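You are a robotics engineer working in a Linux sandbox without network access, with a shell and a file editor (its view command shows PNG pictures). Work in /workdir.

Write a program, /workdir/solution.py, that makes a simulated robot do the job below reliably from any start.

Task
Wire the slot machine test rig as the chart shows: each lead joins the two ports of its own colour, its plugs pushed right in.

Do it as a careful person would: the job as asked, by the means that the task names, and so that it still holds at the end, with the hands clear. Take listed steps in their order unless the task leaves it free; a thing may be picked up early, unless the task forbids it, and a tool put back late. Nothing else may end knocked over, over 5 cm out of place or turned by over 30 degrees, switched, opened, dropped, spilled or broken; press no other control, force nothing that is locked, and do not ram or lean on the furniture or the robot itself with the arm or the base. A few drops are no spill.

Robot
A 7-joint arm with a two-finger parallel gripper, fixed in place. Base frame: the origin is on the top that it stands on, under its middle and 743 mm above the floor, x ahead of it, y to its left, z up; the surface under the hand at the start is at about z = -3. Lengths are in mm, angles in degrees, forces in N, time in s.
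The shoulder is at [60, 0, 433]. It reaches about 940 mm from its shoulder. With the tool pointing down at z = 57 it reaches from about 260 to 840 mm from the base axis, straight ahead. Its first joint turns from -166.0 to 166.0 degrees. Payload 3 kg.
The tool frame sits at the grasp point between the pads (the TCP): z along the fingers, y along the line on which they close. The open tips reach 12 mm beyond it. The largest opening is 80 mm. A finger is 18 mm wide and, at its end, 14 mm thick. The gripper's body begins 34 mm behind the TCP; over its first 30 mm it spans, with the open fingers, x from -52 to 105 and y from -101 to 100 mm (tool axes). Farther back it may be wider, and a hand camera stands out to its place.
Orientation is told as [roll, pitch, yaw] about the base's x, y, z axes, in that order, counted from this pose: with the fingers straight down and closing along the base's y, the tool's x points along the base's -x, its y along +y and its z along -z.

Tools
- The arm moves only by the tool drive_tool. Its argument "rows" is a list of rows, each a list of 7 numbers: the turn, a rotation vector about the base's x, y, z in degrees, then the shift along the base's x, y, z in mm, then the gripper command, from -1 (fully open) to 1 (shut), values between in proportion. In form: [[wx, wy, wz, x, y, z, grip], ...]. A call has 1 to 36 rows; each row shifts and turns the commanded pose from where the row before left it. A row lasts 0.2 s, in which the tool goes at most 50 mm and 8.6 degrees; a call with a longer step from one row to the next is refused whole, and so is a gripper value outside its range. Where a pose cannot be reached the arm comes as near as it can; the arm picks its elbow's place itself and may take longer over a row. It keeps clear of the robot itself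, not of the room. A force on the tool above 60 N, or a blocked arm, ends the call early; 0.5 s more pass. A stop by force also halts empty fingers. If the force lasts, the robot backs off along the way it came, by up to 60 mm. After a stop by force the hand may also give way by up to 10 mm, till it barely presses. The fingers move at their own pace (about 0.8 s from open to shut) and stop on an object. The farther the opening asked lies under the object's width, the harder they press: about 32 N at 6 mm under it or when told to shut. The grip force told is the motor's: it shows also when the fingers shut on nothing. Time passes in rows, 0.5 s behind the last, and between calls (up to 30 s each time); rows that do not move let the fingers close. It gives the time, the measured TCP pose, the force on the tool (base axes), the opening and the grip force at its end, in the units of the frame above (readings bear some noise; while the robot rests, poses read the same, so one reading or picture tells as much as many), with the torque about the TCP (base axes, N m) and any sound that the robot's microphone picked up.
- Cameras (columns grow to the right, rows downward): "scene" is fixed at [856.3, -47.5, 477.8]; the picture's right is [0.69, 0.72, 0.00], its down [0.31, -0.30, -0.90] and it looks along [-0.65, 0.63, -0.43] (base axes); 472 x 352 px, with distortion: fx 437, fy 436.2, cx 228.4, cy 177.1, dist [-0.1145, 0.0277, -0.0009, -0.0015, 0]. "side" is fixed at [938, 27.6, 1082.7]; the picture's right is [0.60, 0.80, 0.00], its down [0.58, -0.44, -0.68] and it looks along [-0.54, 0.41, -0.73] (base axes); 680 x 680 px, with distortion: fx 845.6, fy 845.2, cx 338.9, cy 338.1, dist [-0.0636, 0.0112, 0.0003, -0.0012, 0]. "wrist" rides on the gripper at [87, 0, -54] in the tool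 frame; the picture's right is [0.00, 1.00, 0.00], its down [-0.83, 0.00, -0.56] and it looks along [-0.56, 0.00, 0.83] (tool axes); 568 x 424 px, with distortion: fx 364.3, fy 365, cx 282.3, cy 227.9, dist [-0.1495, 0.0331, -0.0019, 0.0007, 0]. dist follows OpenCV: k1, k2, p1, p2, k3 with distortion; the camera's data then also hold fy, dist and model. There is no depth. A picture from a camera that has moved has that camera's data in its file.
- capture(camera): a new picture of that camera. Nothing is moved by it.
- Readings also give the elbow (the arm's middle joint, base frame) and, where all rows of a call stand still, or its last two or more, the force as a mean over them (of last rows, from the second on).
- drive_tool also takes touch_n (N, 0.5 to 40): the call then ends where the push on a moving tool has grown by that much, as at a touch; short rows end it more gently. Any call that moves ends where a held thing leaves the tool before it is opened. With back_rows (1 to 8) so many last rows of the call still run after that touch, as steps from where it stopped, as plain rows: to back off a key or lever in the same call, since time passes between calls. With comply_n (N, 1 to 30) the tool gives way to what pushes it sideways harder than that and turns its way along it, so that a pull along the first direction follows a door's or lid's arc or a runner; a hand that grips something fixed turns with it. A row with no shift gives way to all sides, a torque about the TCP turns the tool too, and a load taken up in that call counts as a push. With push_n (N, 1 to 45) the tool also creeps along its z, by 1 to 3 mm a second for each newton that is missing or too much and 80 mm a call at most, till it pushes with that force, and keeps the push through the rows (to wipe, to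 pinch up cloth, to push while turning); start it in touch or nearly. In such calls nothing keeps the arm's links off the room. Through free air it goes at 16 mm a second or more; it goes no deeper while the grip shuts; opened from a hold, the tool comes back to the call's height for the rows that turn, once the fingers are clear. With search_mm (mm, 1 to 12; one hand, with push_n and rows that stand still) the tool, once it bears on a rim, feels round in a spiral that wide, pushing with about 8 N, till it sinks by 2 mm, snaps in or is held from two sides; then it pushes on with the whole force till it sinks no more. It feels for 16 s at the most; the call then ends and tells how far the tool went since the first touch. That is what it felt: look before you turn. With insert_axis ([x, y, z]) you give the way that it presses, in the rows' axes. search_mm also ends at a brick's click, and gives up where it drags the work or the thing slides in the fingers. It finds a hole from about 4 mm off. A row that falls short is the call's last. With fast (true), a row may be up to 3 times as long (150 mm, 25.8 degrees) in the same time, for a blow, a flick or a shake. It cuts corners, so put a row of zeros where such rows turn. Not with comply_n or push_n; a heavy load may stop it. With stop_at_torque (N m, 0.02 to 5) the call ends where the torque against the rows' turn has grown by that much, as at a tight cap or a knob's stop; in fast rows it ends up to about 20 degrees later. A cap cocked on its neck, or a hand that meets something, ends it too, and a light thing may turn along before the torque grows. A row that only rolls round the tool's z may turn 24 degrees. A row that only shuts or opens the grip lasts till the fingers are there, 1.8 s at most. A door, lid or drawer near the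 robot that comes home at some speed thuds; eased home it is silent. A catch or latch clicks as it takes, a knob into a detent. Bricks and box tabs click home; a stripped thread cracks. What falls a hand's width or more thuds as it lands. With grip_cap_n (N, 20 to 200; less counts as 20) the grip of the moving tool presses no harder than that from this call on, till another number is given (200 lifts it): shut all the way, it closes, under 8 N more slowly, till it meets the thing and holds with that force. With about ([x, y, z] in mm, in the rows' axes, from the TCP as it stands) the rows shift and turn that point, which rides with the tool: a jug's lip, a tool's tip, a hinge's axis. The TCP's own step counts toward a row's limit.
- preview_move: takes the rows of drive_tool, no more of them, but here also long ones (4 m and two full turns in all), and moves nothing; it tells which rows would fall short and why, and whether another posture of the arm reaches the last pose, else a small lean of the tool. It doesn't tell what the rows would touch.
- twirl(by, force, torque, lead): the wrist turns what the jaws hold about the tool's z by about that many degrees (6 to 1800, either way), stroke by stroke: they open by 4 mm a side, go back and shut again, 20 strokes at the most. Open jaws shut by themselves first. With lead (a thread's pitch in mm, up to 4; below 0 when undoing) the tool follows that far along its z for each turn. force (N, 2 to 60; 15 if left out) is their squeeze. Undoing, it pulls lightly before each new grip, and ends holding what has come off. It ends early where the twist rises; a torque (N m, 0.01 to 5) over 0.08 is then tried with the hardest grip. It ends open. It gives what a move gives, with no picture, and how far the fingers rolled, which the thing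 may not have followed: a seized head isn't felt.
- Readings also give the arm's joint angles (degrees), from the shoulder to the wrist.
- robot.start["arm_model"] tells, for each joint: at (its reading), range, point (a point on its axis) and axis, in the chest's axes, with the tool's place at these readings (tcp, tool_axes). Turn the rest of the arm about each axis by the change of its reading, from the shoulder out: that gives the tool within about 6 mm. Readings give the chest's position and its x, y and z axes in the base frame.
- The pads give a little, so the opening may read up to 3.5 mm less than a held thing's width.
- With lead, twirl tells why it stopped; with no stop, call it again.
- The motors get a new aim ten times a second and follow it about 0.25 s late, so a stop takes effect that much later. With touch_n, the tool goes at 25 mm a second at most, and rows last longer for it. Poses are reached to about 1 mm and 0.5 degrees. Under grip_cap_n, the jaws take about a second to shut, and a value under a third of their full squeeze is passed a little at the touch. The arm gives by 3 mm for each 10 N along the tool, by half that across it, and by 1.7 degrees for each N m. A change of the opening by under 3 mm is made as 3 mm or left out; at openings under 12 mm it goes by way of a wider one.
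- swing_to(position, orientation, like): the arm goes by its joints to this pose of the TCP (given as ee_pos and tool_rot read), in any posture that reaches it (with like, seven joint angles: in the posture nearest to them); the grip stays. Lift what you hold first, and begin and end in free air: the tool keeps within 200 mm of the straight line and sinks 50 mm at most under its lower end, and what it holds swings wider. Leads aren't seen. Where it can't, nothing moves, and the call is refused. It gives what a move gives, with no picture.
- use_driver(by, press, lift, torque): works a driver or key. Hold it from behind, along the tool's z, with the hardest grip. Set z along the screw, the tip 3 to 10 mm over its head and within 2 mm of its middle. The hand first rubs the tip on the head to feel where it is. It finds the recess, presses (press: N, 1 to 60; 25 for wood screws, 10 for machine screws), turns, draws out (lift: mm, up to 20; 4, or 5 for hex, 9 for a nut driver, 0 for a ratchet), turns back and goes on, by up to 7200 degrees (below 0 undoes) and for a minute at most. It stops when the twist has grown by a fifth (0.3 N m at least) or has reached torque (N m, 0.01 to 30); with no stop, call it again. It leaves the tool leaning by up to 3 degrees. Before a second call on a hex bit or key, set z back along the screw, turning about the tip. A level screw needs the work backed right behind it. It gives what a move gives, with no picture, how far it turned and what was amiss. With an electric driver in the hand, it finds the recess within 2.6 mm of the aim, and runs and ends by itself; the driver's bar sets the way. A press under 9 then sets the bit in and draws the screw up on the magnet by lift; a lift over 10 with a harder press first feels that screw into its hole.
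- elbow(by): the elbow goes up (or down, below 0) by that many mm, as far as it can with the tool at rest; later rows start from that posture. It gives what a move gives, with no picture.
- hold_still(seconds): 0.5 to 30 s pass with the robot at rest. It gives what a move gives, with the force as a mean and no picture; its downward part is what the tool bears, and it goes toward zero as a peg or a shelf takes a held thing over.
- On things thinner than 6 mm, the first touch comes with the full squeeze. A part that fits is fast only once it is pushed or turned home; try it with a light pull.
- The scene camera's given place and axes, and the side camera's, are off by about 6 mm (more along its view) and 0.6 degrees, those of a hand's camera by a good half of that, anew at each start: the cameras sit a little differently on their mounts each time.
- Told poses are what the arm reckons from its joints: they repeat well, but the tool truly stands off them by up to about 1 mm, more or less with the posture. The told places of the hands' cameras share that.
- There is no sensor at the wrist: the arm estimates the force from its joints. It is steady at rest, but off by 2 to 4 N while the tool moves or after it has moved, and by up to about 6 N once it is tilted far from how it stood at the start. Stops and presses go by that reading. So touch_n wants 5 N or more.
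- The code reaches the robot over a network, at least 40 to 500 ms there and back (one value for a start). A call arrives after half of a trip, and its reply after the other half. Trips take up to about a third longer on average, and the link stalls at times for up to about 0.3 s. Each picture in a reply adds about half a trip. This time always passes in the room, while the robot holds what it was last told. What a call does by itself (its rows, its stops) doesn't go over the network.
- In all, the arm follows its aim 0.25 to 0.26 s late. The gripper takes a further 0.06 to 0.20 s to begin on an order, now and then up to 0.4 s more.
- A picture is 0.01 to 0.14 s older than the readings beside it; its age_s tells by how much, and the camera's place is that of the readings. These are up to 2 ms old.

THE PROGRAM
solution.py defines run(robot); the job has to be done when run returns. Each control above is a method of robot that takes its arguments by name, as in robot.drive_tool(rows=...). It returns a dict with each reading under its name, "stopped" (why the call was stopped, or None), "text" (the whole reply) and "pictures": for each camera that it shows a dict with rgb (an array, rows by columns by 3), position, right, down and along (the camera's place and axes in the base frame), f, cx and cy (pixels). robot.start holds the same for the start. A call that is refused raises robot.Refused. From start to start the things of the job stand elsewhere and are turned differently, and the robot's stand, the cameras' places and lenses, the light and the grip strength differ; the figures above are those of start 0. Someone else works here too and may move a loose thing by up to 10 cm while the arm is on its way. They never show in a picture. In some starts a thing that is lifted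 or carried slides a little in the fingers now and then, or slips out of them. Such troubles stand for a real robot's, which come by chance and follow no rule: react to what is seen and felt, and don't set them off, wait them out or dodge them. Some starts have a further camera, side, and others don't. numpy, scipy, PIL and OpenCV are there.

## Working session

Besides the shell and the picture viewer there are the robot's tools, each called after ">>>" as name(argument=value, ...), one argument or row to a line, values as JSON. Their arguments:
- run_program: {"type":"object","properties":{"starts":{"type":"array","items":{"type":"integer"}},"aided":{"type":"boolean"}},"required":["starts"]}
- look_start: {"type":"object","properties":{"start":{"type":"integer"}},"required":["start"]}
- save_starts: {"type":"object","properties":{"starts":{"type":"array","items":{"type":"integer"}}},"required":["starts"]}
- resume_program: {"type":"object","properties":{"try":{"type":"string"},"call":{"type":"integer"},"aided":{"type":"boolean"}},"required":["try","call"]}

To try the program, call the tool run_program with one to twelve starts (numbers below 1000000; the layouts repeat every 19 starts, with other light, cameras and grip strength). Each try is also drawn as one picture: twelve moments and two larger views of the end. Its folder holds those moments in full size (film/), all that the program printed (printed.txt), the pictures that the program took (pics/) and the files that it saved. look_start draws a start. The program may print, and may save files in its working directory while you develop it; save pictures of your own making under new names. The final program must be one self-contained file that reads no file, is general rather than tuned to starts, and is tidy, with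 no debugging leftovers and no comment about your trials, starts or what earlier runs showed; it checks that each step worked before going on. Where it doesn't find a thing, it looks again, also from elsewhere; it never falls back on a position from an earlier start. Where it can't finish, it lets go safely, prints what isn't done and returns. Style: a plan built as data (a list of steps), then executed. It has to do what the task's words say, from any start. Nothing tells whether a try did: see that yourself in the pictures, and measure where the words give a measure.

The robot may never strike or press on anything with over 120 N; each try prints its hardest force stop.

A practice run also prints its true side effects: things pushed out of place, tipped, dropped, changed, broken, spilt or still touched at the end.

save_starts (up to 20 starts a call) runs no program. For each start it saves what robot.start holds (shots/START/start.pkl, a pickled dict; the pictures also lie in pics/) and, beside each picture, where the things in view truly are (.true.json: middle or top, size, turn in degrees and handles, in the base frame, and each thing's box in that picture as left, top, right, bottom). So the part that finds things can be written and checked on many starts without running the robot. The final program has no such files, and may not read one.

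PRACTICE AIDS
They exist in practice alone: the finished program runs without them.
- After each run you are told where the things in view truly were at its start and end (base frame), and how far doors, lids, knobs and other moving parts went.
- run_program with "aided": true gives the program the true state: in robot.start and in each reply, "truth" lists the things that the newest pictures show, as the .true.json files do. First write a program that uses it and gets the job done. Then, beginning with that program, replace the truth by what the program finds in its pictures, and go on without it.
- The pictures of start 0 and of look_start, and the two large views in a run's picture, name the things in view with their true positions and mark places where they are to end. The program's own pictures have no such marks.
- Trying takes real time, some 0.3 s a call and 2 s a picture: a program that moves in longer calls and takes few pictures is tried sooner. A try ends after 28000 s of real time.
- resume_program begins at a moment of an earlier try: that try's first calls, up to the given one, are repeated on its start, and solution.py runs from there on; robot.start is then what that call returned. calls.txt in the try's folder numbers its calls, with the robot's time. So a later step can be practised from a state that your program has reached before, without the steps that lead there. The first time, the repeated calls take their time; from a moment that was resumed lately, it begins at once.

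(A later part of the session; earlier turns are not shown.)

```bash
cd /workdir && cat src/d_job.py
```

```text
# ---------------------------------------------------------------- the job

HOVER = 65.0      # the hand waits this far over a grasp
CARRY = 58.0      # a plug is carried this high over the table
STANDOFF = 6.0    # a nose is lined up this far off its port
SLACK = 1.1       # a plug that stands out farther is pushed again
BITE = 1.7        # a nose that is this deep in its port bears the plug

# The stages of a push: the force, and how the plug is rocked about its own x, y and z.
ROCKS = [(0, -2.5, 0), (0, 0, 2), (0, 2.5, 0), (0, 0, -2), (3, -1, 0), (-3, -1, 0), (0, -5, 0), (0, 5, 0), (0, 0, 0)]
PUSHES = [(force, (0, 0, 0)) for force in (10, 16, 22, 26, 28, 32, 36, 40, 43, 46, 48)]
PUSHES += [(50, rock) for rock in ROCKS for _ in range(2)]


class Job:
    """What is known about the rig and the leads, and the steps that the plan is made of."""

    def __init__(self, robot):
        self.robot, self.arm = robot, Arm(robot)
        self.rig = None
        self.loose = {colour: [] for colour in COLOURS}    # the plugs on the table, as last seen
        self.measured = set()    # ports that have been sighted
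        self.cleared = set()     # ports before which no plug is to be laid
        self.entered = set()     # ports that a plug has been left in
        self.filled = set()      # ports that have a plug now
        self.home = {}           # ports whose plug is right in, with its depth as seen
        self.checked = set()     # those of them that were seen after anything was last handled
        self.failed = []         # grasps that came to nothing, with the plug's colour
        self.attempts = dict.fromkeys(PORTS, 0)
        self.grasp, self.width = GRASPS[0], 0.0
        self.bite = BITE
        self.topples = 0

    # ---- getting about

    def fixtures(self, but=None):
        plugs = [Plug(port[0], self.rig.seat(port)) for port in self.filled if port != but]
        return self.rig.boxes() + [box for plug in plugs for box in plug_boxes(plug)]

    def travel(self, *poses):
        """Goes through free air."""
        if self.arm.move(*poses) or np.linalg.norm(self.arm.pose.pos - poses[-1].pos) > 12:
            raise Setback("the hand did not get to where it was sent")

    def rise(self, height):
        """Lifts the hand gently until no part of it is lower than a height over the table."""
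        lack = self.rig.table + height - self.arm.pose.apply(np.r_[PALM, fingers(self.arm.width)])[:, 2].min()
        if lack > 3:
            self.arm.move(self.arm.pose + lack * UP, step=5, touch_n=20)

    def glance(self, colour):
        """A view of a plug on the table from where the hand is, which may be over a device."""
        view = View(self.arm.picture(), self.rig.mount)
        if self.rig.local(view.eye)[1] > 0:
            view.blank(colour, self.rig.boxes()[1:])
        return view

    def look(self, poses):
        """Takes a picture from the first of these poses that is reachable and clear."""
        boxes = self.fixtures()
        for pose, reachable in zip(poses, self.arm.reachable(poses)):
            if reachable and clearance(pose, boxes) > 15 and self.arm.allows(pose):
                self.travel(pose)
                return self.arm.picture()
        raise Setback("there is no place to look from")

    # ---- the rig

    def find_rig(self):
        """Finds the hub roughly in the fixed cameras and goes to see it; failing that, looks where they point.

        The hand goes round the base in a wide arc, so that the elbow does not swing back toward a wall.
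        """
        arm, pictures = self.arm, self.robot.start["pictures"]
        base = arm.shoulder * [1, 1, 0]
        views = [View(pictures[name]) for name in ("scene", "side") if name in pictures]
        aims = [view.eye - view.axes[2] * view.eye[2] / view.axes[2, 2] for view in views]
        spots = [find_hub(view, aim, 600)[1] for view, aim in zip(views, aims)]
        for spot in spots + aims + [arm.pose.pos * [1, 1, 0]]:
            first, last = bearing(arm.pose.pos - base), bearing(spot - base)
            arc = np.linspace(first, last, int(abs(last - first) / 25) + 2)[:-1]
            radius = np.clip(np.linalg.norm(spot - base), 430, 560)
            self.travel(*[Pose(base + 470 * flat(angle) + 330 * UP, arm.pose.axes) for angle in arc],
                        viewpoint(base + radius * flat(last), hand_axes(last + 180, 30), 430, 30))
            score, front, heading = find_hub(View(arm.picture()), spot, 350)
            if score > 0.4 and self.confirm_rig(front, heading):
                return
            self.rig = None
        raise Setback("the rig was not found")

    def confirm_rig(self, front, heading):
        self.rig = Rig(front, heading)
        above = Pose(self.rig.point(0, -110, 340), hand_axes(heading, 20))
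        if not self.arm.reachable([above])[0]:
            return False
        self.travel(above)
        picture = self.look([viewpoint(self.rig.point(0, 20, 50), hand_axes(heading, lean), 300, 25)
                             for lean in (40, 30, 20)])
        self.rig = Rig(*find_hub(View(picture), self.rig.point(0, 50, 0), 220, 2.0)[1:])
        if sum(self.rig.sight(picture, colour, "tab", (16, 12)) for colour in COLOURS) < 3:
            self.travel(above)
            return False
        self.rig.solve()
        return True

    def measure_hub(self, swing, lean, distance, angle):
        """Sights the hub's marks from one more side, which also shows how the camera sits."""
        axes = [hand_axes(self.rig.heading + swing * share, lean) for share in (1, 0.6, 0.3, 0)]
        picture = self.look([viewpoint(self.rig.point(0, 0, 45), a, distance, angle) for a in axes])
        for colour in COLOURS:
            self.rig.sight(picture, colour, "tab", (12, 8))
            if lean > 30 and self.rig.sight(picture, colour, "hub", (12, 8)):
                self.measured.add((colour, "hub"))
        self.rig.solve()

    def measure_port(self, port):
        """Finds a port's field and hole, looking again from elsewhere if need be."""
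        side = np.sign(PORTS[port])
        views = [viewpoint(self.rig.mark(*port), hand_axes(self.rig.heading - side * swing, lean), distance, 12)
                 for swing in (0, 20, 40, 60) for lean in (55, 45) for distance in (200, 250)]
        for skip, reach in ((0, (14, 10)), (3, (25, 14)), (6, (40, 14)), (9, (40, 14))):
            if self.rig.sight(self.look(views[skip:]), *port, reach):
                self.rig.solve()
                self.measured.add(port)
                return
        raise Setback("the port was not found")

    # ---- the leads

    def look_down(self, spot, distance, slant=0.0, rolls=(0, 10, 20, 30, 40)):
        """A view of a spot from above; where that is out of reach, from farther back along the row."""
        rig = self.rig
        far = -np.sign((spot - self.arm.shoulder) @ rig.along)
        poses = [viewpoint(spot, hand_axes(rig.heading + swing, lean + slant, far * roll), distance, lean)
                 for swing in (0, 25 * far) for roll in rolls for lean in (30, 20, 40)]
        return View(self.look(poses), rig.mount)

    def survey(self, spot, distance, slant=0.0):
        return Overview(self.look_down(spot, distance, slant), self.rig, self.fixtures()[1:])

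    def overlook(self, spot, distance, slant=0.0):
        """Looks at the table round a spot, and notes the plugs that lie there."""
        overview = self.survey(spot, distance, slant)
        for colour, fresh in overview.plugs.items():
            unseen = [plug for plug in self.loose[colour]
                      if not overview.lookup(overview.seen, plug.pose.apply(SIGNS * [35, 25, 0])).all()
                      and all(np.linalg.norm(plug.pose.pos - other.pose.pos) > 25 for other in fresh)]
            self.loose[colour] = (fresh + unseen)[:self.free_ends(colour)]
        return overview

    def all_but(self, plug):
        return [other for plugs in self.loose.values() for other in plugs if other is not plug]

    def anchors(self, colour):
        """The places where a lead is plugged in."""
        return [self.rig.seat(port).pos for port in self.filled if port[0] == colour]

    def free_ends(self, colour):
        return 2 - len(self.anchors(colour))

    def scan(self, u):
        self.overlook(self.rig.point(u, -100, 0), 330)

    def choose_plug(self, port):
        """Of a lead's loose plugs, the one whose end of the cable lies toward a port."""
        colour, kind = port
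        outward = np.sign(PORTS[colour, "unit"]) * (1 if kind == "unit" else -1)
        return max(self.loose[colour], key=lambda plug: outward * self.rig.local(plug.pose.apply([-60, 0, 0]))[0])

    def locate(self, port):
        """Gives the plug for a port as it lies now, with an overview of its surroundings."""
        colour = port[0]
        middle = (PORTS[colour, "hub"] + PORTS[colour, "unit"]) / 2
        places = [(PORTS[port], -100, 330, 0), (middle, -110, 380, 0), (PORTS[colour, "hub"], -130, 300, 15),
                  (PORTS[colour, "unit"], -130, 300, 15), (middle, -170, 260, -10), (-middle, -110, 380, 0)]
        for u, n, distance, slant in places:
            if len(self.loose[colour]) < self.free_ends(colour):
                self.overlook(self.rig.point(u, n, 0), distance, slant)
            if len(self.loose[colour]) == self.free_ends(colour):
                break
        if not self.loose[colour]:
            self.uncover(port)
        for _ in range(3):
            if not self.loose[colour]:
                break
            spot = self.choose_plug(port).pose.pos
            overview = self.overlook(spot, 250)
            if self.loose[colour]:
                plug = self.choose_plug(port)
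                if any(plug is fresh for fresh in overview.plugs[colour]) and np.linalg.norm(plug.pose.pos - spot) < 70:
                    return plug, overview
        raise Setback("the plug was not found")

    # ---- choosing a grasp

    def reaching(self, grasps, *poses):
        """The grasps with which the arm reaches a plug in all of these poses."""
        for pose in poses:
            if grasps:
                grasps = list(itertools.compress(grasps, self.arm.reachable([pose @ grasp.hold for grasp in grasps])))
        return grasps

    def grasps_at(self, plug, overview, grasps=GRASPS):
        """The grasps that take a plug where it is, each with a mark for the cables in its way, the best first."""
        rig, fixtures = self.rig, self.fixtures()
        neighbours = [box for other in self.all_but(plug) for box in plug_boxes(other)]
        own = Box(plug.pose, (-50, -13, -50), (21, 13, 50)).distance(overview.level(plug.pose.pos[2] + 3)) < 0
        cables = {colour: mask & ~(own & (colour == plug.colour)) for colour, mask in overview.covered.items()}
        lying = np.any(list(cables.values()), 0)
        raised = np.zeros_like(lying)
        for port in self.filled:
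            raised |= cables[port[0]] & (np.linalg.norm(overview.grid - rig.seat(port).pos, axis=-1) < 100)
        marks = {}
        for grasp in self.reaching(grasps, plug.pose, plug.pose + HOVER * UP):
            hand = plug.pose @ grasp.hold
            if (clearance(hand, fixtures, grasp.gape) < 3 or clearance(hand, neighbours, grasp.gape) < 1
                    or hand.apply(PALM)[:, 2].min() < rig.table + 8):
                continue
            points = hand.apply(np.r_[PALM, fingers(grasp.gape)])
            tips = points[points[:, 2] < rig.table + 5]
            passing = points[points[:, 2] < rig.table + PORT_HEIGHT] * [1, 1, 0] + (rig.table + PORT_HEIGHT - 4) * UP
            across = plug.pose.apply(skin((grasp.along - 8, -6, 9), (grasp.along + 12, 6, 9), 2))
            marks[grasp] = (3 * overview.lookup(lying, tips).any() + 15 * overview.lookup(raised, passing).any()
                            + 8 * overview.lookup(overview.others(plug.colour), across).any()
                            + 4 * self.failed.count((plug.colour, grasp)))
        return dict(sorted(marks.items(), key=lambda item: item[0].cost + item[1]))

    def grasps_into(self, port):
        """The grasps that can push a plug into a port, the best first."""
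        seat, fixtures = self.rig.seat(port), self.fixtures(port)
        grasps = self.reaching([grasp for grasp in GRASPS if grasp.firm], self.approach(port), seat, seat + 30 * UP)
        return [grasp for grasp in grasps if clearance(seat @ grasp.hold, fixtures) > 2]

    def way(self, start, goal):
        """The poses through which a plug is carried, up to the one over its goal."""
        poses = [Pose([*pose.pos[:2], self.rig.table + CARRY], pose.axes) for pose in (start, goal)]
        nearness = self.rig.local(start.pos)[1] + 55
        if nearness > 0:
            poses.insert(1, poses[0] + -nearness * self.rig.inward)
        return poses

    def first_allowed(self, plug, grasps, goal, *onward):
        for grasp in grasps[:8]:
            poses = [plug.pose + HOVER * UP, plug.pose, *self.way(plug.pose, goal), goal, *onward]
            if self.arm.allows(*[pose @ grasp.hold for pose in poses]):
                return grasp
        return None

    def approach(self, port):
        """The pose of a plug whose nose stands just off a port."""
        return self.rig.seat(port) + -(NOSES[port[0]][0] + STANDOFF + self.slid()) * self.rig.inward

    def clear_spots(self, plug, port):
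        """Poses, well off the table's edge, from which a plug is easy to take to its port, the best first."""
        rig = self.rig
        start = rig.local(plug.pose.pos)[0]
        middle = start + np.clip(PORTS[port] - start, -150, 150)
        overview = self.survey(rig.point(middle, -100, 0), 330)
        taken = overview.others(plug.colour) | ~overview.seen
        others = [other.pose.pos for other in self.all_but(plug)]
        others += [self.perch(other) for other in self.cleared - self.filled if self.remote(other)]
        mates = [rig.local(other.pose.pos)[0] for other in self.loose[plug.colour] if other is not plug]
        anchors = self.anchors(plug.colour)
        leashes = [np.linalg.norm([plug.pose.pos, rig.seat(port).pos] - end, axis=1).max() + 10 for end in anchors]
        patch = plane(np.zeros(3), flat(0), flat(90), 36, 34, 3)
        rated = []
        for u, n in itertools.product(middle + np.arange(-180, 181, 15), range(-155, -60, 15)):
            pose = Pose(rig.point(u, n, BODY[2] / 2), turn(UP, rig.heading))
            if any(np.linalg.norm(pose.pos - anchor) > leash for anchor, leash in zip(anchors, leashes)):
                continue
            if all(np.linalg.norm(pose.pos - other) > 52 for other in others):
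                cost = 1500 * overview.lookup(taken, pose.apply(patch)).mean()
                cost += 120 * sum(rig.overhang(other, pose.pos) for other in self.cleared - {port})
                cost += sum(max(80 - (u - mate) * np.sign(start - mate), 0) for mate in mates)
                cost += abs(n + 85) / 2 + max(-115 - n, 0) * (1 if anchors else 4)
< truncated lines 278-460 >
... self.bear(port, hold, force, rock):
                break
            lack, snapped = self.lack(port, hold), "snap" in arm.sounds
            tip = self.held(hold).apply([BODY[0] / 2 + lack, 0, 0])
            astray = np.linalg.norm(tip - self.rig.mark(*port)) > 6
            pressed = self.thrust() > 21 if snapped else self.thrust() > 40 and lack < 1
            if astray or pressed or lack < (-3 if snapped or self.grasp.taper else -0.5):
                break
        arm.relax()
        self.let_go()

    def pull(self, port, hold):
        """Draws the held plug out of a port along its own length."""
        arm = self.arm
        out = NOSES[port[0]][0] + STANDOFF - self.lack(port, hold) + (5 if self.grasp.taper else 20)
        stuck = arm.move(arm.pose + -out * self.held(hold).axes[:, 0], step=5, touch_n=20 if self.grasp.taper else 40)
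        if stuck or arm.width < 0.65 * self.grasp.span:
            self.bite = max(self.bite - 0.5, 0.7)
            raise Setback("the plug did not come out")
        self.carry(hold, self.approach(port))

    def take_at(self, port, pose, grasps, goal):
        """Takes the plug in a port so that it can be put into a goal. Gives the hand's pose in its axes."""
        fixtures = self.fixtures(port)
        for margin, grasp in itertools.product((10, 2), grasps):
            places = (pose + HOVER * UP, pose, self.approach(goal) + margin * self.outward(goal), self.rig.seat(goal))
            hands = [place @ grasp.hold for place in places]
            if min(clearance(hand, fixtures, grasp.gape) for hand in hands) > 2 and self.arm.allows(*hands):
                self.arm.open(grasp.gape)
                self.travel(hands[0])
                self.take(pose, grasp)
                self.arm.sounds = ""
                return grasp.hold
        raise Setback("the plug cannot be reached")

    def inspect(self, port):
        """Looks down along a port's face, and from aside at a plug that stands out. Gives its pose, or None."""
        if port not in self.entered:
            return None
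        colour, seat, front = port[0], self.rig.seat(port), BODY[0] / 2
        mouth, spot = seat + front * self.rig.inward, seat.pos + 7 * self.rig.inward
        guesses = [seat] + [seat.nudged(np.r_[-6, 0, 0, 0, 0, yaw], front) for yaw in (0, 14, -14)]
        least = np.clip(self.home.pop(port, -0.5), -0.5, 0.3) - SLACK
        for distance, slant in ((200, 0), (240, 5), (280, 0)):
            views = [self.look_down(spot, distance, slant)]
            score, pose = best_fit(views, colour, guesses, PLUGGED)
            x, y, _ = mouth.inverse.apply(pose.apply([front, 0, 0]))
            if score < 0.36 or abs(y) > 6 or not -4 < -x < NOSES[colour][0] + 3:
                continue
            if x > -3 and abs(wrap(pose.heading - seat.heading)) < 12:
                self.filled.add(port)
                if x > least:
                    self.home[port] = x
                return seat + min(x, 0) * self.rig.inward
            views.append(self.look_down(spot, distance, slant, (38, 45, 52)))
            drooping = [pose.nudged(np.r_[0, 0, 0, 0, droop, 0], front - x) for droop in (0, -12)]
            score, pose = best_fit(views, colour, drooping, HANGING)
            x, y, z = pose.inverse.apply(mouth.pos)
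            if score > 0.42 and np.hypot(y, z) < 5:
                self.filled.add(port)
                _, pitch, yaw = rotation_between(np.eye(3), (mouth.inverse @ pose).axes)
                return mouth.nudged(np.r_[0, 0, 0, 0, pitch, yaw]) @ (ORIGIN + [-x, 0, 0])
        self.filled.discard(port)
        return None

    def recover(self):
        """Lays down whatever is held, away from the faces and within easy reach, and lifts the hand."""
        arm, rig = self.arm, self.rig
        if rig is None:
            return
        plugged = any(np.linalg.norm(rig.seat(port).apply([-12, 0, 5]) - arm.pose.pos) < 24 for port in self.filled)
        lowest = arm.pose.apply(fingers(arm.width))[:, 2].min() - rig.table
        if arm.grip == 1 and arm.width > 3 and lowest > 10 and not plugged:
            back = arm.pose + -max(rig.local(arm.pose.pos)[1] + 100, 0) * rig.inward + (2 - lowest) * UP
            far = np.sign((back.pos - arm.shoulder) @ rig.along) * rig.along
            spots = [back + -shift * far for shift in (0, -30, 30, -60, 60, 90, 120, 150, 180)]
            handy = arm.reachable([Pose(spot.pos + 25 * far, hand_axes(rig.heading)) for spot in spots])
            spot = spots[int((handy & arm.reachable(spots)).argmax())]
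            way = [pose + (lowest - 2) * UP for pose in (back, spot)]
            arm.move(*way[not arm.reachable(way)[0]:], step=5, touch_n=20)
            arm.move(spot, step=4, touch_n=8)
        self.let_go()

    # ---- wiring

    def plan_direct(self, plug, port, overview, grasps, choosy):
        """A grasp that takes a plug straight to its port. While choosy, only a good one, of a plug that lies free."""
        entering = self.grasps_into(port)
        usable = set(entering)
        if choosy:
            footprint = plug.pose.apply(skin((-29, -11, 0), (24, 11, 0), 2))
            if not entering or overview.lookup(overview.others(plug.colour), footprint).sum() > 4:
                return None
            best = entering[0]
            usable = {grasp for grasp in entering if grasp.cost < best.cost + 3.2
                      and grasp in grasps and grasps[grasp] < min(grasps.values()) + 5}
        fitting = [grasp for grasp in grasps if grasp in usable]
        return self.first_allowed(plug, fitting, self.approach(port), self.rig.seat(port))

    def shift(self, plug, port, grasps):
        """Lays a plug on a clear spot. Gives whether there was a way to do so."""
        grasp, spot = self.plan_shift(plug, port, grasps)
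        if grasp:
            hold = self.pick(plug, grasp)
            self.note(plug, spot)
            self.lay(hold, spot, 70 if self.free_ends(plug.colour) == 2 else 20)
        return bool(grasp)

    def note(self, plug, *poses):
        """Notes where a plug will lie from now on, if anywhere."""
        rest = [other for other in self.loose[plug.colour] if other is not plug]
        self.loose[plug.colour] = rest + [Plug(plug.colour, pose) for pose in poses]

    def tug(self, port, course, overview):
        """Draws a port's loose plug into the open by its cable, whose course is given from that end on.

        The cable is lifted before it is let go, so that it falls clear and does not spring up round a finger.
        """
        rig, arm, colour = self.rig, self.arm, port[0]
        start = rig.local(course[0])[0]
        u = np.clip(start + np.clip(PORTS[port] - start, -60, 60), -230, 230)
        options = []
        for k in range(3, min(len(course) - 3, 50)):
            place = [*course[k - 1:k + 2, :2].mean(0), rig.table + BODY[2] / 2]
            piece = Plug(colour, Pose(place, turn(UP, bearing(course[k - 2] - course[k + 2]))))
            bend = abs(wrap(bearing(course[k + 3] - course[k]) - bearing(course[k] - course[k - 3])))
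            if overview.lookup(overview.covered[colour], course[k - 1:k + 2]).sum() > 1:
                marks = self.grasps_at(piece, overview, CABLE_GRASPS)
                options += [(k / 3 + bend / 4 + 2 * marks[grasp] + grasp.cost, k, piece, grasp) for grasp in marks]
        for _, k, piece, grasp in sorted(options, key=lambda option: option[0])[:20]:
            heading = piece.pose.heading + np.clip(wrap(rig.heading - piece.pose.heading), -45, 45)
            place = rig.point(u, max(-110 - 7 * k, -200), BODY[2] / 2)
            for anchor in self.anchors(colour):
                leash = (np.linalg.norm(piece.pose.pos - anchor) + 15) / np.linalg.norm(place - anchor)
                place[:2] = (anchor + min(leash, 1) * (place - anchor))[:2]
            spot = Pose(place, turn(UP, heading))
            if self.first_allowed(piece, [grasp], spot):
                arm.open(grasp.gape)
                self.travel(piece.pose @ grasp.hold + HOVER * UP)
                self.loose[colour] = []
                self.take(piece.pose, grasp)
                arm.move(*[pose @ grasp.hold + 12 * UP for pose in (piece.pose, spot)], step=5, pace=4, touch_n=10)
                arm.move(arm.pose + 30 * UP, step=5, touch_n=10)
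                arm.open(grasp.gape)
                return self.rise(HOVER)
        raise Setback("the cable cannot be taken")

    def uncover(self, port):
        """Follows a lead from its other end, and draws out a port's hidden plug."""
        colour = port[0]
        overview = self.survey(self.rig.point((PORTS[colour, "hub"] + PORTS[colour, "unit"]) / 2, -110, 0), 380)
        for other in self.filled:
            course = overview.trace(Plug(colour, self.rig.seat(other)))[-5:15:-1] if other[0] == colour else []
            if len(course):
                self.tug(port, course, overview)

    def make_room(self, port):
        """Moves aside the loose plugs that would be hard to get at once a port has its plug.

        The lead of a remote port will have both ends at the hub for a while; it is drawn off the table's edge for that.
        """
        def in_the_way(plug):
            place = plug.pose.pos
            at_edge = plug.colour == port[0] and self.rig.local(place)[1] < -110
            underneath = np.linalg.norm(place - self.perch(port)) < 28
            return self.rig.overhang(port, place) > 0.6 or ((at_edge or underneath) and self.remote(port))

        self.cleared.add(port)
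        for other in PORTS:
            waiting = other != port and other not in self.filled and self.loose[other[0]]
            if waiting and in_the_way(self.choose_plug(other)):
                plug, overview = self.locate(other)
                if in_the_way(plug):
                    self.shift(plug, other, self.grasps_at(plug, overview))

    def fetch(self, owner, port):
        """Takes up one port's loose plug so that it can go into a port, by way of a clear spot where it lies badly."""
        self.attempts[owner] += 1
        stubborn, tipped = self.attempts[owner] % 3 == 0, False
        for moves in range(5):
            plug, overview = self.locate(owner)
            grasps = {} if stubborn else self.grasps_at(plug, overview)
            grasp = None if tipped else self.plan_direct(plug, port, overview, grasps, moves < 2)
            stubborn = tipped = False
            if grasp is None and self.shift(plug, port, grasps):
                continue
            grasp = grasp or self.plan_direct(plug, port, overview, grasps, False)
            if grasp is None:
                self.tug(owner, overview.trace(plug), overview)
                continue
            hold = self.pick(plug, grasp)
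            tipped = not BODY[1] - 2.5 < self.arm.width < BODY[1] + 1.5
            if not tipped:
                self.note(plug)
                return hold
            self.failed.append((plug.colour, grasp))
            self.let_go()
        raise Setback("the plug cannot be taken where it lies")

    def remote(self, port):
        """Whether only a rolled hand reaches a port. Its plug is then given that hold in the hub's port."""
        firm = [grasp for grasp in GRASPS if grasp.firm]
        return port[1] == "unit" and not self.reaching(firm, self.approach(port) + 8 * self.outward(port))

    def perch(self, port):
        """The spot on the table over which a remote port's plug hangs in the hub."""
        return self.rig.point(PORTS[port[0], "hub"], -32, BODY[2] / 2)

    def regrip(self, port):
        """Hangs a remote port's plug loosely into the hub and takes it from there with a rolled hand. Gives that hold.

        The plug is first carried past the hub's port, so that its cable comes to trail straight behind it.
        """
        hub = (port[0], "hub")
        pose = self.inspect(hub)
        if pose is None:
            hold = self.fetch(port, hub)
            beyond = self.approach(hub) + -90 * self.outward(port) + -30 * self.rig.inward
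            self.carry(hold, *self.way(self.arm.pose @ hold.inverse, beyond))
        else:
            hold = self.take_at(hub, pose, self.grasps_into(hub)[:12], hub)
            self.pull(hub, hold)
        for _ in range(3):
            seen = self.enter(hub, hold, self.bite)
            if "snap" not in self.arm.sounds:
                break
            self.pull(hub, seen)
            self.bite = max(self.bite - 0.5, 0.3)
        else:
            raise Setback("the plug would not hang loosely")
        self.let_go()
        pose = self.inspect(hub)
        if pose is None:
            self.bite += 0.7
            raise Setback("the plug fell out")
        hold = self.take_at(hub, pose, REAR_GRASPS, port)
        self.pull(hub, hold)
        self.entered.discard(hub)
        self.filled.discard(hub)
        return hold

    def connect(self, port):
        """Sees to it that a port has its plug, right in."""
        if port in self.checked:
            return
        for unmeasured in {port, (port[0], "hub")} - self.measured:
            self.measure_port(unmeasured)
        pose = self.inspect(port)
        if pose is None:
            hold = self.regrip(port) if self.remote(port) else self.fetch(port, port)
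            self.push(port, self.enter(port, hold))
            pose = self.inspect(port)
        if pose is not None and port not in self.home:
            self.push(port, self.take_at(port, pose, REAR_GRASPS, port))
            self.inspect(port)
        if port not in self.home:
            raise Setback("the plug is not right in")
        self.checked.add(port)

    def withdraw(self):
        self.let_go()
        self.rise(150)

    def port_order(self):
        """The empty ports in an order that keeps the wired leads out of the way of the plugs that are still loose."""
        ports = [port for port in PORTS if port not in self.filled]
        places = {port: self.choose_plug(port).pose.pos for port in ports if self.loose[port[0]]}
        remote = list(filter(self.remote, ports))

        @functools.cache
        def trouble(first, later):
            if later in remote or later not in places:
                return 100.0 * (later in remote)
            u, n, _ = self.rig.local(places[later])
            left, right = sorted((PORTS[first[0], "hub"], PORTS[first[0], "unit"]))
            fenced = first[0] != later[0] and left - 25 < u < right + 25 and n > -160
            return 10 * self.rig.overhang(first, places[later]) + fenced * 200 / (right - left) + (right - left) / 1000

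        def troubles(order):
            return sum(itertools.starmap(trouble, itertools.combinations(order, 2)))

        return min(itertools.permutations(ports), key=troubles)

    def outward(self, port):
        """The way along the row that leads away from the robot at a port."""
        return np.sign((self.rig.seat(port).pos - self.arm.shoulder) @ self.rig.along) * self.rig.along
```

```bash
cd /workdir && cat src/e_plan.py; cat build.sh; cat dev/odd.py; python3 dev/brief.py 040_start7613 | cut -c1-400 | head -60
```

```text
# ---------------------------------------------------------------- the plan

# A step names a method of the job, its arguments, and how often it is tried.
Step = namedtuple("Step", "action args tries")

MEASURING = [
    Step("find_rig", (), 2),
    Step("measure_hub", (0, 55, 220, 25), 1),
    Step("measure_hub", (-35, 45, 220, 22), 1),
    Step("measure_hub", (0, 5, 200, 20), 1),
    Step("measure_hub", (50, 45, 220, 22), 1),
    *[Step("measure_port", ((colour, "unit"),), 1) for colour in ("yellow", "red", "green", "blue")],
]
SCANNING = [Step("scan", (u,), 1) for u in (250, 0, -250)]
CHECKING = [Step("connect", (port,), 3) for port in PORTS] * 3 + [Step("withdraw", (), 2)]


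def wiring(ports):
    return [step for port in ports for step in (Step("make_room", (port,), 2), Step("connect", (port,), 8))]


def execute(job, plan):
    """Runs steps; after a setback the hand is freed and the step tried again. Gives why steps were given up."""
    setbacks, reasons = (Setback, job.robot.Refused, np.linalg.LinAlgError, cv2.error), {}
    for step in plan:
        for _ in range(step.tries):
            try:
                getattr(job, step.action)(*step.args)
                reasons.pop(step.args, None)
                break
            except setbacks as setback:
                reasons[step.args] = str(setback)
            with contextlib.suppress(*setbacks):
                job.recover()
        if job.rig is None:
            break
    return reasons


def run(robot):
    """Ports at the end of the arm's reach come first, while the hub is empty. The last stage mends what is amiss."""
    job = Job(robot)
    execute(job, MEASURING)
    if job.rig is None:
        print("Not done: no lead is wired, since the rig was not found.")
        return
    remote = list(filter(job.remote, PORTS))
    execute(job, SCANNING + (wiring(remote) + SCANNING if remote else []))
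    reasons = execute(job, wiring(job.port_order()) + CHECKING)
    for colour, kind in PORTS:
        if (colour, kind) not in job.home:
            print(f"Not done: the {colour} plug at the {kind};", reasons.get(((colour, kind),), "it came out again"))
    if len(job.home) == len(PORTS):
        print("All eight plugs are in.")
#!/bin/sh
cd /workdir && cat src/[a-e]_*.py > final.py && if [ "$1" = final ]; then cp final.py solution.py; else cat final.py dev/trace.py > solution.py; fi && python3 -m py_compile solution.py
import sys,re,glob
# only the anomalies of each run
for run in [p for a in sys.argv[1:] for p in sorted(glob.glob(f'/workdir/runs/{a}*'))]:
    s=open(run+'/say.txt').read(); out=[]; step=''
    for l in s.split('\n'):
        if l.startswith(('connect','make_room')): step=l[0]+''.join(w[0] for w in re.findall(r'\w+',l)[1:])
        t=l.strip()
        if t.startswith('!!'): out.append(step+':'+t[3:].split(' w ')[0])
        elif t.startswith(('tug','topple')): out.append(step+':'+t.split()[0])
        elif 'thud' in t or 'limit' in t or 'blocked' in t: out.append(step+':'+t[:110])
        elif t.startswith('ease') and t.endswith('False'): out.append(step+':rim')
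        elif "'pop'" in t: out.append(step+':pop')
        elif l.startswith('  inspect') and ' out' in l: out.append(step+':out'+re.search(r'p\((\S+)',l)[1])
        elif 'Traceback' in t: out.append('CRASH')
    print(run[14:],'L%d'%(int(run.split('start')[1])%19),'lays',s.count(' lay '),'minscore',min([float(x) for x in re.findall(r'inspect #\d+ (\S+)',s)]+[1]),' | '.join(out))
== 040_start7613
  room1
[blue unit] | #64 t77 [225.4 -216.8 157.3] F [-0 -1 2] w 44.0 {} {'heard': 'thud'} | to(151 -80 h0) | pick (286 -172 h9) G(0,-21,0,-4,0,0) ref x-0.5 s0.46 | lay | pick (154 -85 h28) G(22,0,0,-4,0,0) | hold #102 [0 0.1 0] w 18.1 s0.86 | ease 16:6.3 | inspect #123 0.98 p(-6.3 -0.3 0.9) [-0 3 1] out | take P(24 -23 h1) R(-28,0) | out 7.7 7.7 | #162 t195 [212.1 -65.4 62.6] F [0 -0 -2] w 7.7 {'touch_n'
[blue unit] | !! inspect #224 there is no place to look from w 43.7 s0.98
  same
  same
  same
  same
  same
  same
[green hub] | shift [None None] | tug [green hub] arr Overview | !! tug #554 the cable cannot be taken w 43.7 s1.00
  same
  same
  same
  same
  same
  same
  same
  yu**:21N
[green unit] | shift [None None] | tug [green unit] arr Overview | !! tug #1772 the cable cannot be taken w 44.1 s1.00
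  same
  same
  same
  same
  same
  same
  same
[red hub] | shift [None None] | tug [red hub] arr Overview | take P(-19 -90 h22) G(-6,0,1,0,-1.6,0) | pick (-22 -89 h14) G(22,0,0,-4,0,0) | hold #2981 [0 0.1 0] w 18.1 s0.78 | ease 10:6.8 | push snap@25 | inspect #3005 1.00 p(0.4 0.1 0.0)
  yh:24N bh:32N ru:31N 0.6 0.3 0.1
[green hub] | shift [None None] | tug [green hub] arr Overview | take P(74 -97 h-18) G(0,0,0,0,-1.6,0) | pick (64 -83 h-2) G(6,0,0,-4,4.5,0) | hold #3157 [-0 0.1 0] w 17.9 s0.93 | ease 7:9.8 | push snap@22 | inspect #3178 1.00 p(0.1 -0.2 -0.1)
  0.7 2.1
[green unit] | shift [None None] | tug [green unit] arr Overview | take P(185 -117 h-27) G(0,0,0,0,-1.6,0) | pick (210 -96 h-28) G(22,0,0,-4,0,0) | hold #3214 [0 0.3 0] w 18.1 s0.86 | ease 9:10.2 | push snap@22 | inspect #3236 0.69 p(1.7 0.1 0.1)
[blue unit] | inspect #3245 0.05 p(0.6 -1.0 0.0) [-0 -0 1] None | inspect #3248 1.00 p(0.3 -0.0 0.1) | take P(24 -17 h0) G(22,0,0,-4,0,0) | #3255 t960 [23.6 -55.5 39.2] F [1 -2 2] w 18.1 {'touch_n': 40} {'heard': 'pop'} | out 18.1 18.1 | hold #3259 [0 0.2 -0] w 18.1 s0.86 | ease 12:6.1 | inspect #3277 1.00 p(-6.0 5.6 -0.1) [-0 -1 -13] out | !! regrip #3353 the plug cannot be reached w 44.1 s1.00
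[blue unit] | inspect #3362 0.09 p(0.9 -0.9 0.0) [0 -0 0] None | inspect #3368 1.00 p(-5.9 5.7 0.2) [-0 -1 -13] out | take P(18 -23 h-13) G(22,0,0,-4,0,0) | out 18.2 18.1 | hold #3379 [0 0.2 -1.7] w 18.1 s0.84 | ease 25:6.2 | inspect #3404 0.87 p(-5.3 -0.2 0.9) [-0 -0 -0] out | !! regrip #3492 the plug cannot be reached w 44.1 s0.87
  same
  0.8 0.6
[blue hub] | inspect #3616 1.00 p(-5.9 6.5 1.1) [0 1 -14] out | take P(18 -23 h-14) R(0,0) | push snap@22 | inspect #3637 1.00 p(0.3 0.2 0.2)
  0.2 0.9 2.1 2.0
[blue unit] | inspect #3658 0.09 p(1.2 -0.8 -0.0) [0 -0 -2] None | inspect #3661 1.00 p(0.5 0.2 0.2) | take P(24 -17 h0) G(22,0,0,-4,0,0) | #3668 t1146 [23.8 -54.9 38.6] F [-1 1 2] w 18.1 {'touch_n': 40} {'heard': 'pop'} | out 18.1 18.1 | hold #3672 [0 -0.1 -0] w 18.1 s0.79 | ease 19:5.2 | inspect #3693 0.90 p(-4.5 0.3 0.6) [0 -1 -0] out | !! regrip #3781 the plug cannot be reached w 44.1 s0.90
[blue unit] | inspect #3790 0.05 p(0.8 -1.2 0.0) [-0 0 1] None | inspect #3796 0.90 p(-4.3 0.3 0.9) [0 -1 -0] out | take P(23 -21 h-0) G(22,0,0,-4,0,0) | out 18.1 17.9 | hold #3807 [0 0.1 -2.9] w 17.9 s0.78 | ease 18:4.6 | inspect #3829 0.84 p(-2.1 0.2 -0.0) [0 -3 0] out | !! regrip #3869 the plug cannot be reached w 44.0 s0.84
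[blue unit] | inspect #3878 0.14 p(7.0 2.6 -0.0) [0 -0 1] None | inspect #3881 1.00 p(-2.2 0.2 0.1) [0 -0 0] out | take P(24 -19 h0) G(22,0,0,-4,0,0) | #3888 t1241 [24.5 -26 37.6] F [-0 -5 2] w 18.1 {'touch_n': 40} TOUCH | !! pull #3888 the plug did not come out w 18.1 s1.00
  0.4 0.6
[blue hub] | inspect #3904 0.86 p(-4.6 -0.3 -1.2) [0 -4 1] out | take P(24 -21 h1) R(0,0) | push snap@34 | inspect #3928 1.00 p(0.2 0.0 0.2)
  0.1 0.8 2.0 0.8
[blue unit] | inspect #3949 0.13 p(6.9 -3.9 0.0) [0 -0 -2] None | inspect #3952 1.00 p(0.4 0.2 0.2) | take P(24 -17 h0) G(22,0,0,-4,0,0) | #3959 t1303 [23.6 -55.7 39] F [1 -2 -0] w 18.1 {'touch_n': 40} {'heard': 'pop'} | out 18.1 18.1 | hold #3963 [0 0.2 1.6] w 18.1 s0.88 | ease 4:6.3 | inspect #3981 1.00 p(-6.8 3.9 0.7) [0 0 -7] out | !! regrip #4057 the plug cannot be reached w 44.1 s1.00
[blue unit] | inspect #4066 0.06 p(0.3 0.7 -0.0) [-0 -0 -0] None | inspect #4072 1.00 p(-6.8 3.9 0.9) [0 -0 -7] out | take P(20 -23 h-7) G(22,0,0,-4,0,0) | out 18.2 18.1 | hold #4083 [0 0.1 -0] w 18.1 s0.83 | ease 13:6.7 | inspect #4103 0.90 p(-6.3 -0.0 1.0) [0 -0 1] out | !! regrip #4175 the plug cannot be reached w 44.1 s0.90
  same
cpu 141 grip 55.0
```

```bash
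cd /workdir && sed -n 276,462p src/d_job.py
```

```text
                cost += sum(max(80 - (u - mate) * np.sign(start - mate), 0) for mate in mates)
                cost += abs(n + 85) / 2 + max(-115 - n, 0) * (1 if anchors else 4)
                rated.append((cost + np.linalg.norm(pose.pos - plug.pose.pos) / 3 + abs(u - PORTS[port]) / 4, pose))
        return [pose for _, pose in sorted(rated, key=lambda pair: pair[0])]

    def plan_shift(self, plug, port, grasps):
        """A grasp and a clear spot to lay a plug on, from where the best grasp can take it to its port."""
        fixtures, entering = self.fixtures(), self.grasps_into(port)
        spots = self.clear_spots(plug, port) if entering and grasps else []
        if not spots:
            return None, None
        outward = [spot + 28 * flat(bearing(spot.pos - self.arm.shoulder)) for spot in spots]
        handy = self.arm.reachable([spot @ entering[0].hold for spot in spots + outward]).reshape(2, -1).all(0)
        for spot in list(itertools.compress(spots, handy))[:12]:
            fitting = [grasp for grasp in self.reaching(list(grasps)[:150], spot)
                       if clearance(spot @ grasp.hold, fixtures) > 6]
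            grasp = self.first_allowed(plug, fitting, spot)
            if grasp:
                return grasp, spot
        return None, None

    # ---- handling a plug

    def take(self, pose, grasp):
        """Comes down on a plug from above and closes the fingers on it."""
        arm, hand, landing = self.arm, pose @ grasp.closing, pose @ grasp.landing
        self.checked.clear()
        arm.move(pose @ grasp.entry, landing, step=4, touch_n=8)
        if arm.pose.pos[2] > landing.pos[2] + 3:
            raise Setback("something is in the fingers' way")
        if not np.allclose(landing.pos, hand.pos):
            arm.move(landing, step=5, touch_n=10)
            arm.grip = 1 - (grasp.gape - 4) / 40
            arm.move(hand + 0.4 * (landing.pos - hand.pos) * UP)
        arm.grip, arm.squeeze = 1.0, grasp.squeeze
        arm.move(hand)
        arm.stay()
        self.grasp, self.width = grasp, arm.width
        if not 0.7 * grasp.span - 2.2 < arm.width < grasp.span + 5:
            raise Setback("the fingers did not close on the plug alone")

    def pick(self, plug, grasp):
        """Takes a loose plug, after a last look from close by. Gives the hand's pose in the plug's axes."""
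        arm, colour = self.arm, plug.colour
        arm.open(grasp.gape)
        self.travel(plug.pose @ grasp.hold + HOVER * UP)
        view = self.glance(colour)
        pose = fit_raised([plug.view, view], colour, plug.pose)
        if pose is None:
            score, pose = fit_lying(view, colour, [plug.pose])
            if score < 0.45 or np.linalg.norm(pose.pos - plug.pose.pos) > 7:
                self.failed.append((colour, grasp))
                raise Setback("the plug is not where it was seen")
        fitted = grasp._replace(lean=grasp.lean + round(pose.pitch))
        try:
            self.take(pose, fitted)
        except Setback:
            self.failed.append((colour, grasp))
            raise
        found = pose.inverse.apply(arm.pose.pos)
        hold = Pose([found[0], fitted.hold.pos[1], found[2]], fitted.hold.axes)
        score, pose = fit_plug([self.glance(colour)], colour, arm.pose @ hold.inverse, TAKEN)
        return Pose([pose.inverse.apply(arm.pose.pos)[0], *hold.pos[1:]], hold.axes) if score > 0.5 else hold

    def carry(self, hold, *poses):
        """Takes the held plug through poses, and stops where it catches or slips out."""
        if self.arm.move(*[pose @ hold for pose in poses], step=5, pace=4, touch_n=14) or self.arm.width < 3:
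            raise Setback("the plug caught on something or slipped out")

    def lay(self, hold, spot, slack):
        """Lays the held plug down, going a little past the spot first to slacken its cable."""
        start = self.arm.pose @ hold.inverse
        way = self.way(start, spot)
        beyond = way[-1] + np.clip(0.5 * (spot.pos - start.pos) @ self.rig.along, -slack, slack) * self.rig.along
        self.carry(hold, *way, *([beyond, way[-1]] if self.arm.reachable([beyond @ hold])[0] else []))
        if self.arm.width < BODY[2] + 2:
            self.topple(hold, way[-1])
        else:
            self.carry(hold, spot + 20 * UP)
            self.arm.move(spot @ hold + UP, step=3, touch_n=7)
        self.let_go()

    def topple(self, hold, above):
        """Rolls a plug that is held on its side, so that it comes to lie flat: one way, or else next time the other."""
        self.topples += 1
        for roll in either_way(50 * (-1) ** self.topples):
            rolled = above.nudged(np.r_[0, 0, 2, roll, 0, 0])
            if clearance(rolled @ hold, self.fixtures(), 44) > 3 and self.arm.reachable([rolled @ hold])[0]:
                self.carry(hold, rolled)
                self.arm.open(44)
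                self.arm.move(above @ hold, touch_n=14)
                return
        raise Setback("there is no room to turn the plug over")

    def let_go(self):
        """Opens and lifts the hand. Its cable may wedge a plug between the fingers, so they open wider on the way."""
        arm = self.arm
        if arm.grip == 1:
            arm.squeeze = FIRM
            arm.open(max(GAPE, arm.width + 7))
            arm.move(arm.pose + 10 * UP, step=5, touch_n=20)
            arm.open(44)
        self.rise(HOVER)

    def check_hold(self, port, hold, trust):
        """Sees over a port how the plug really sits in the fingers. Gives the hand's pose in the plug's axes."""
        arm, grasp, tip = self.arm, self.grasp, np.array([BODY[0] / 2 + NOSES[port[0]][0], 0, 0])
        above = self.approach(port) + (CARRY - PORT_HEIGHT) * UP
        for aside in (0, 45):
            self.carry(hold, above + -aside * self.outward(port))
            expected = self.held(hold)
            score, pose = fit_plug([View(arm.picture(), self.rig.mount)], port[0], expected, grasp.freedom)
            if score > 0.5:
                change = expected.inverse @ pose
                _, y, z = change.apply(tip) if grasp.taper else change.pos
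                if np.hypot(y, z) > (10 if grasp.taper else 3.5):
                    raise Setback("the plug has slid in the fingers")
                spin = rotation_between(np.eye(3), change.axes) * [0, 1, 1] * bool(grasp.taper)
                change = ORIGIN.nudged(np.r_[0, y, trust * z * (abs(z) > 1.3), spin], tip[0])
                hold = change.inverse @ hold
                break
        if aside:
            self.carry(hold, above)
        return hold

    def slid(self):
        """How far the fingers have slid back along a strain relief, which tapers."""
        return self.grasp.taper * max(self.width - self.arm.width - 0.1, 0)

    def held(self, hold):
        """The pose of the held plug."""
        return self.arm.pose @ (hold + [-self.slid(), 0, 0]).inverse

    def lack(self, port, hold):
        """How far the held plug is from being right in."""
        return -self.rig.seat(port).inverse.apply(self.held(hold).pos)[0]

    def thrust(self):
        return -self.arm.force @ self.rig.inward

    def bear(self, port, hold, force, rock=(0, 0, 0)):
        """One step toward a force along a plug in its port. Gives why it was stopped, or None.

        The arm yields under a load, so the hand is kept straight by its readings and gives way sideways.
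        """
        arm, inward, thrust = self.arm, self.rig.inward, self.thrust()
        straight = self.rig.seat(port).nudged(np.r_[0, 0, 0, rock]) @ hold
        spin = np.clip(0.8 * rotation_between(arm.pose.axes, straight.axes), -4.5, 4.5)
        shift = np.clip(0.35 * (force - thrust), -3, 4) * inward + 0.09 * (arm.force + thrust * inward)
        return arm.strain(spin, shift + np.cross(np.radians(spin), arm.pose.pos - self.rig.mark(*port)))

    def ease(self, port, hold, bite):
        """Eases a plug's nose so far into a port. Gives whether it went in or stood on the rim."""
        for _ in range(30):
            depth, thrust = NOSES[port[0]][0] - self.lack(port, hold), self.thrust()
            if depth > bite or thrust > (21 if depth < -0.5 else 38) or self.bear(port, hold, 1.15 * thrust + 3):
                break
        self.arm.relax()
        return depth > bite

    def enter(self, port, hold, bite=BITE):
        """Sets the held plug's nose into a port, feeling for the hole where it meets the rim. Gives the true hold."""
        arm, inward, nose = self.arm, self.rig.inward, NOSES[port[0]][0]
        self.carry(hold, *self.way(arm.pose @ hold.inverse, self.approach(port))[:-1])
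        for search, trust in ((0, 1), (3, 0), (5, 0.5)):
            seen = self.check_hold(port, hold, trust)
            self.carry(seen, self.approach(port))
            arm.move(self.approach(port) @ seen + 3 * inward)
            arm.sounds = ""
            if search:
                arm.stay(2, push_n=10, search_mm=search, insert_axis=inward.tolist())
            else:
                arm.move(self.approach(port) @ seen + (STANDOFF + 1) * inward, step=1.5, touch_n=8)
            if self.ease(port, seen, bite):
                self.entered.add(port)
                self.filled.add(port)
                return seen
            arm.move(arm.pose + -(nose + STANDOFF - self.lack(port, seen)) * inward, step=4)
        raise Setback("the plug did not go in")

    def push(self, port, hold):
        """Pushes ever harder till the plug snaps in, rocking it if it binds, and lets go."""
        arm = self.arm
        for force, rock in PUSHES:
            if self.bear(port, hold, force, rock):
                break
            lack, snapped = self.lack(port, hold), "snap" in arm.sounds
```

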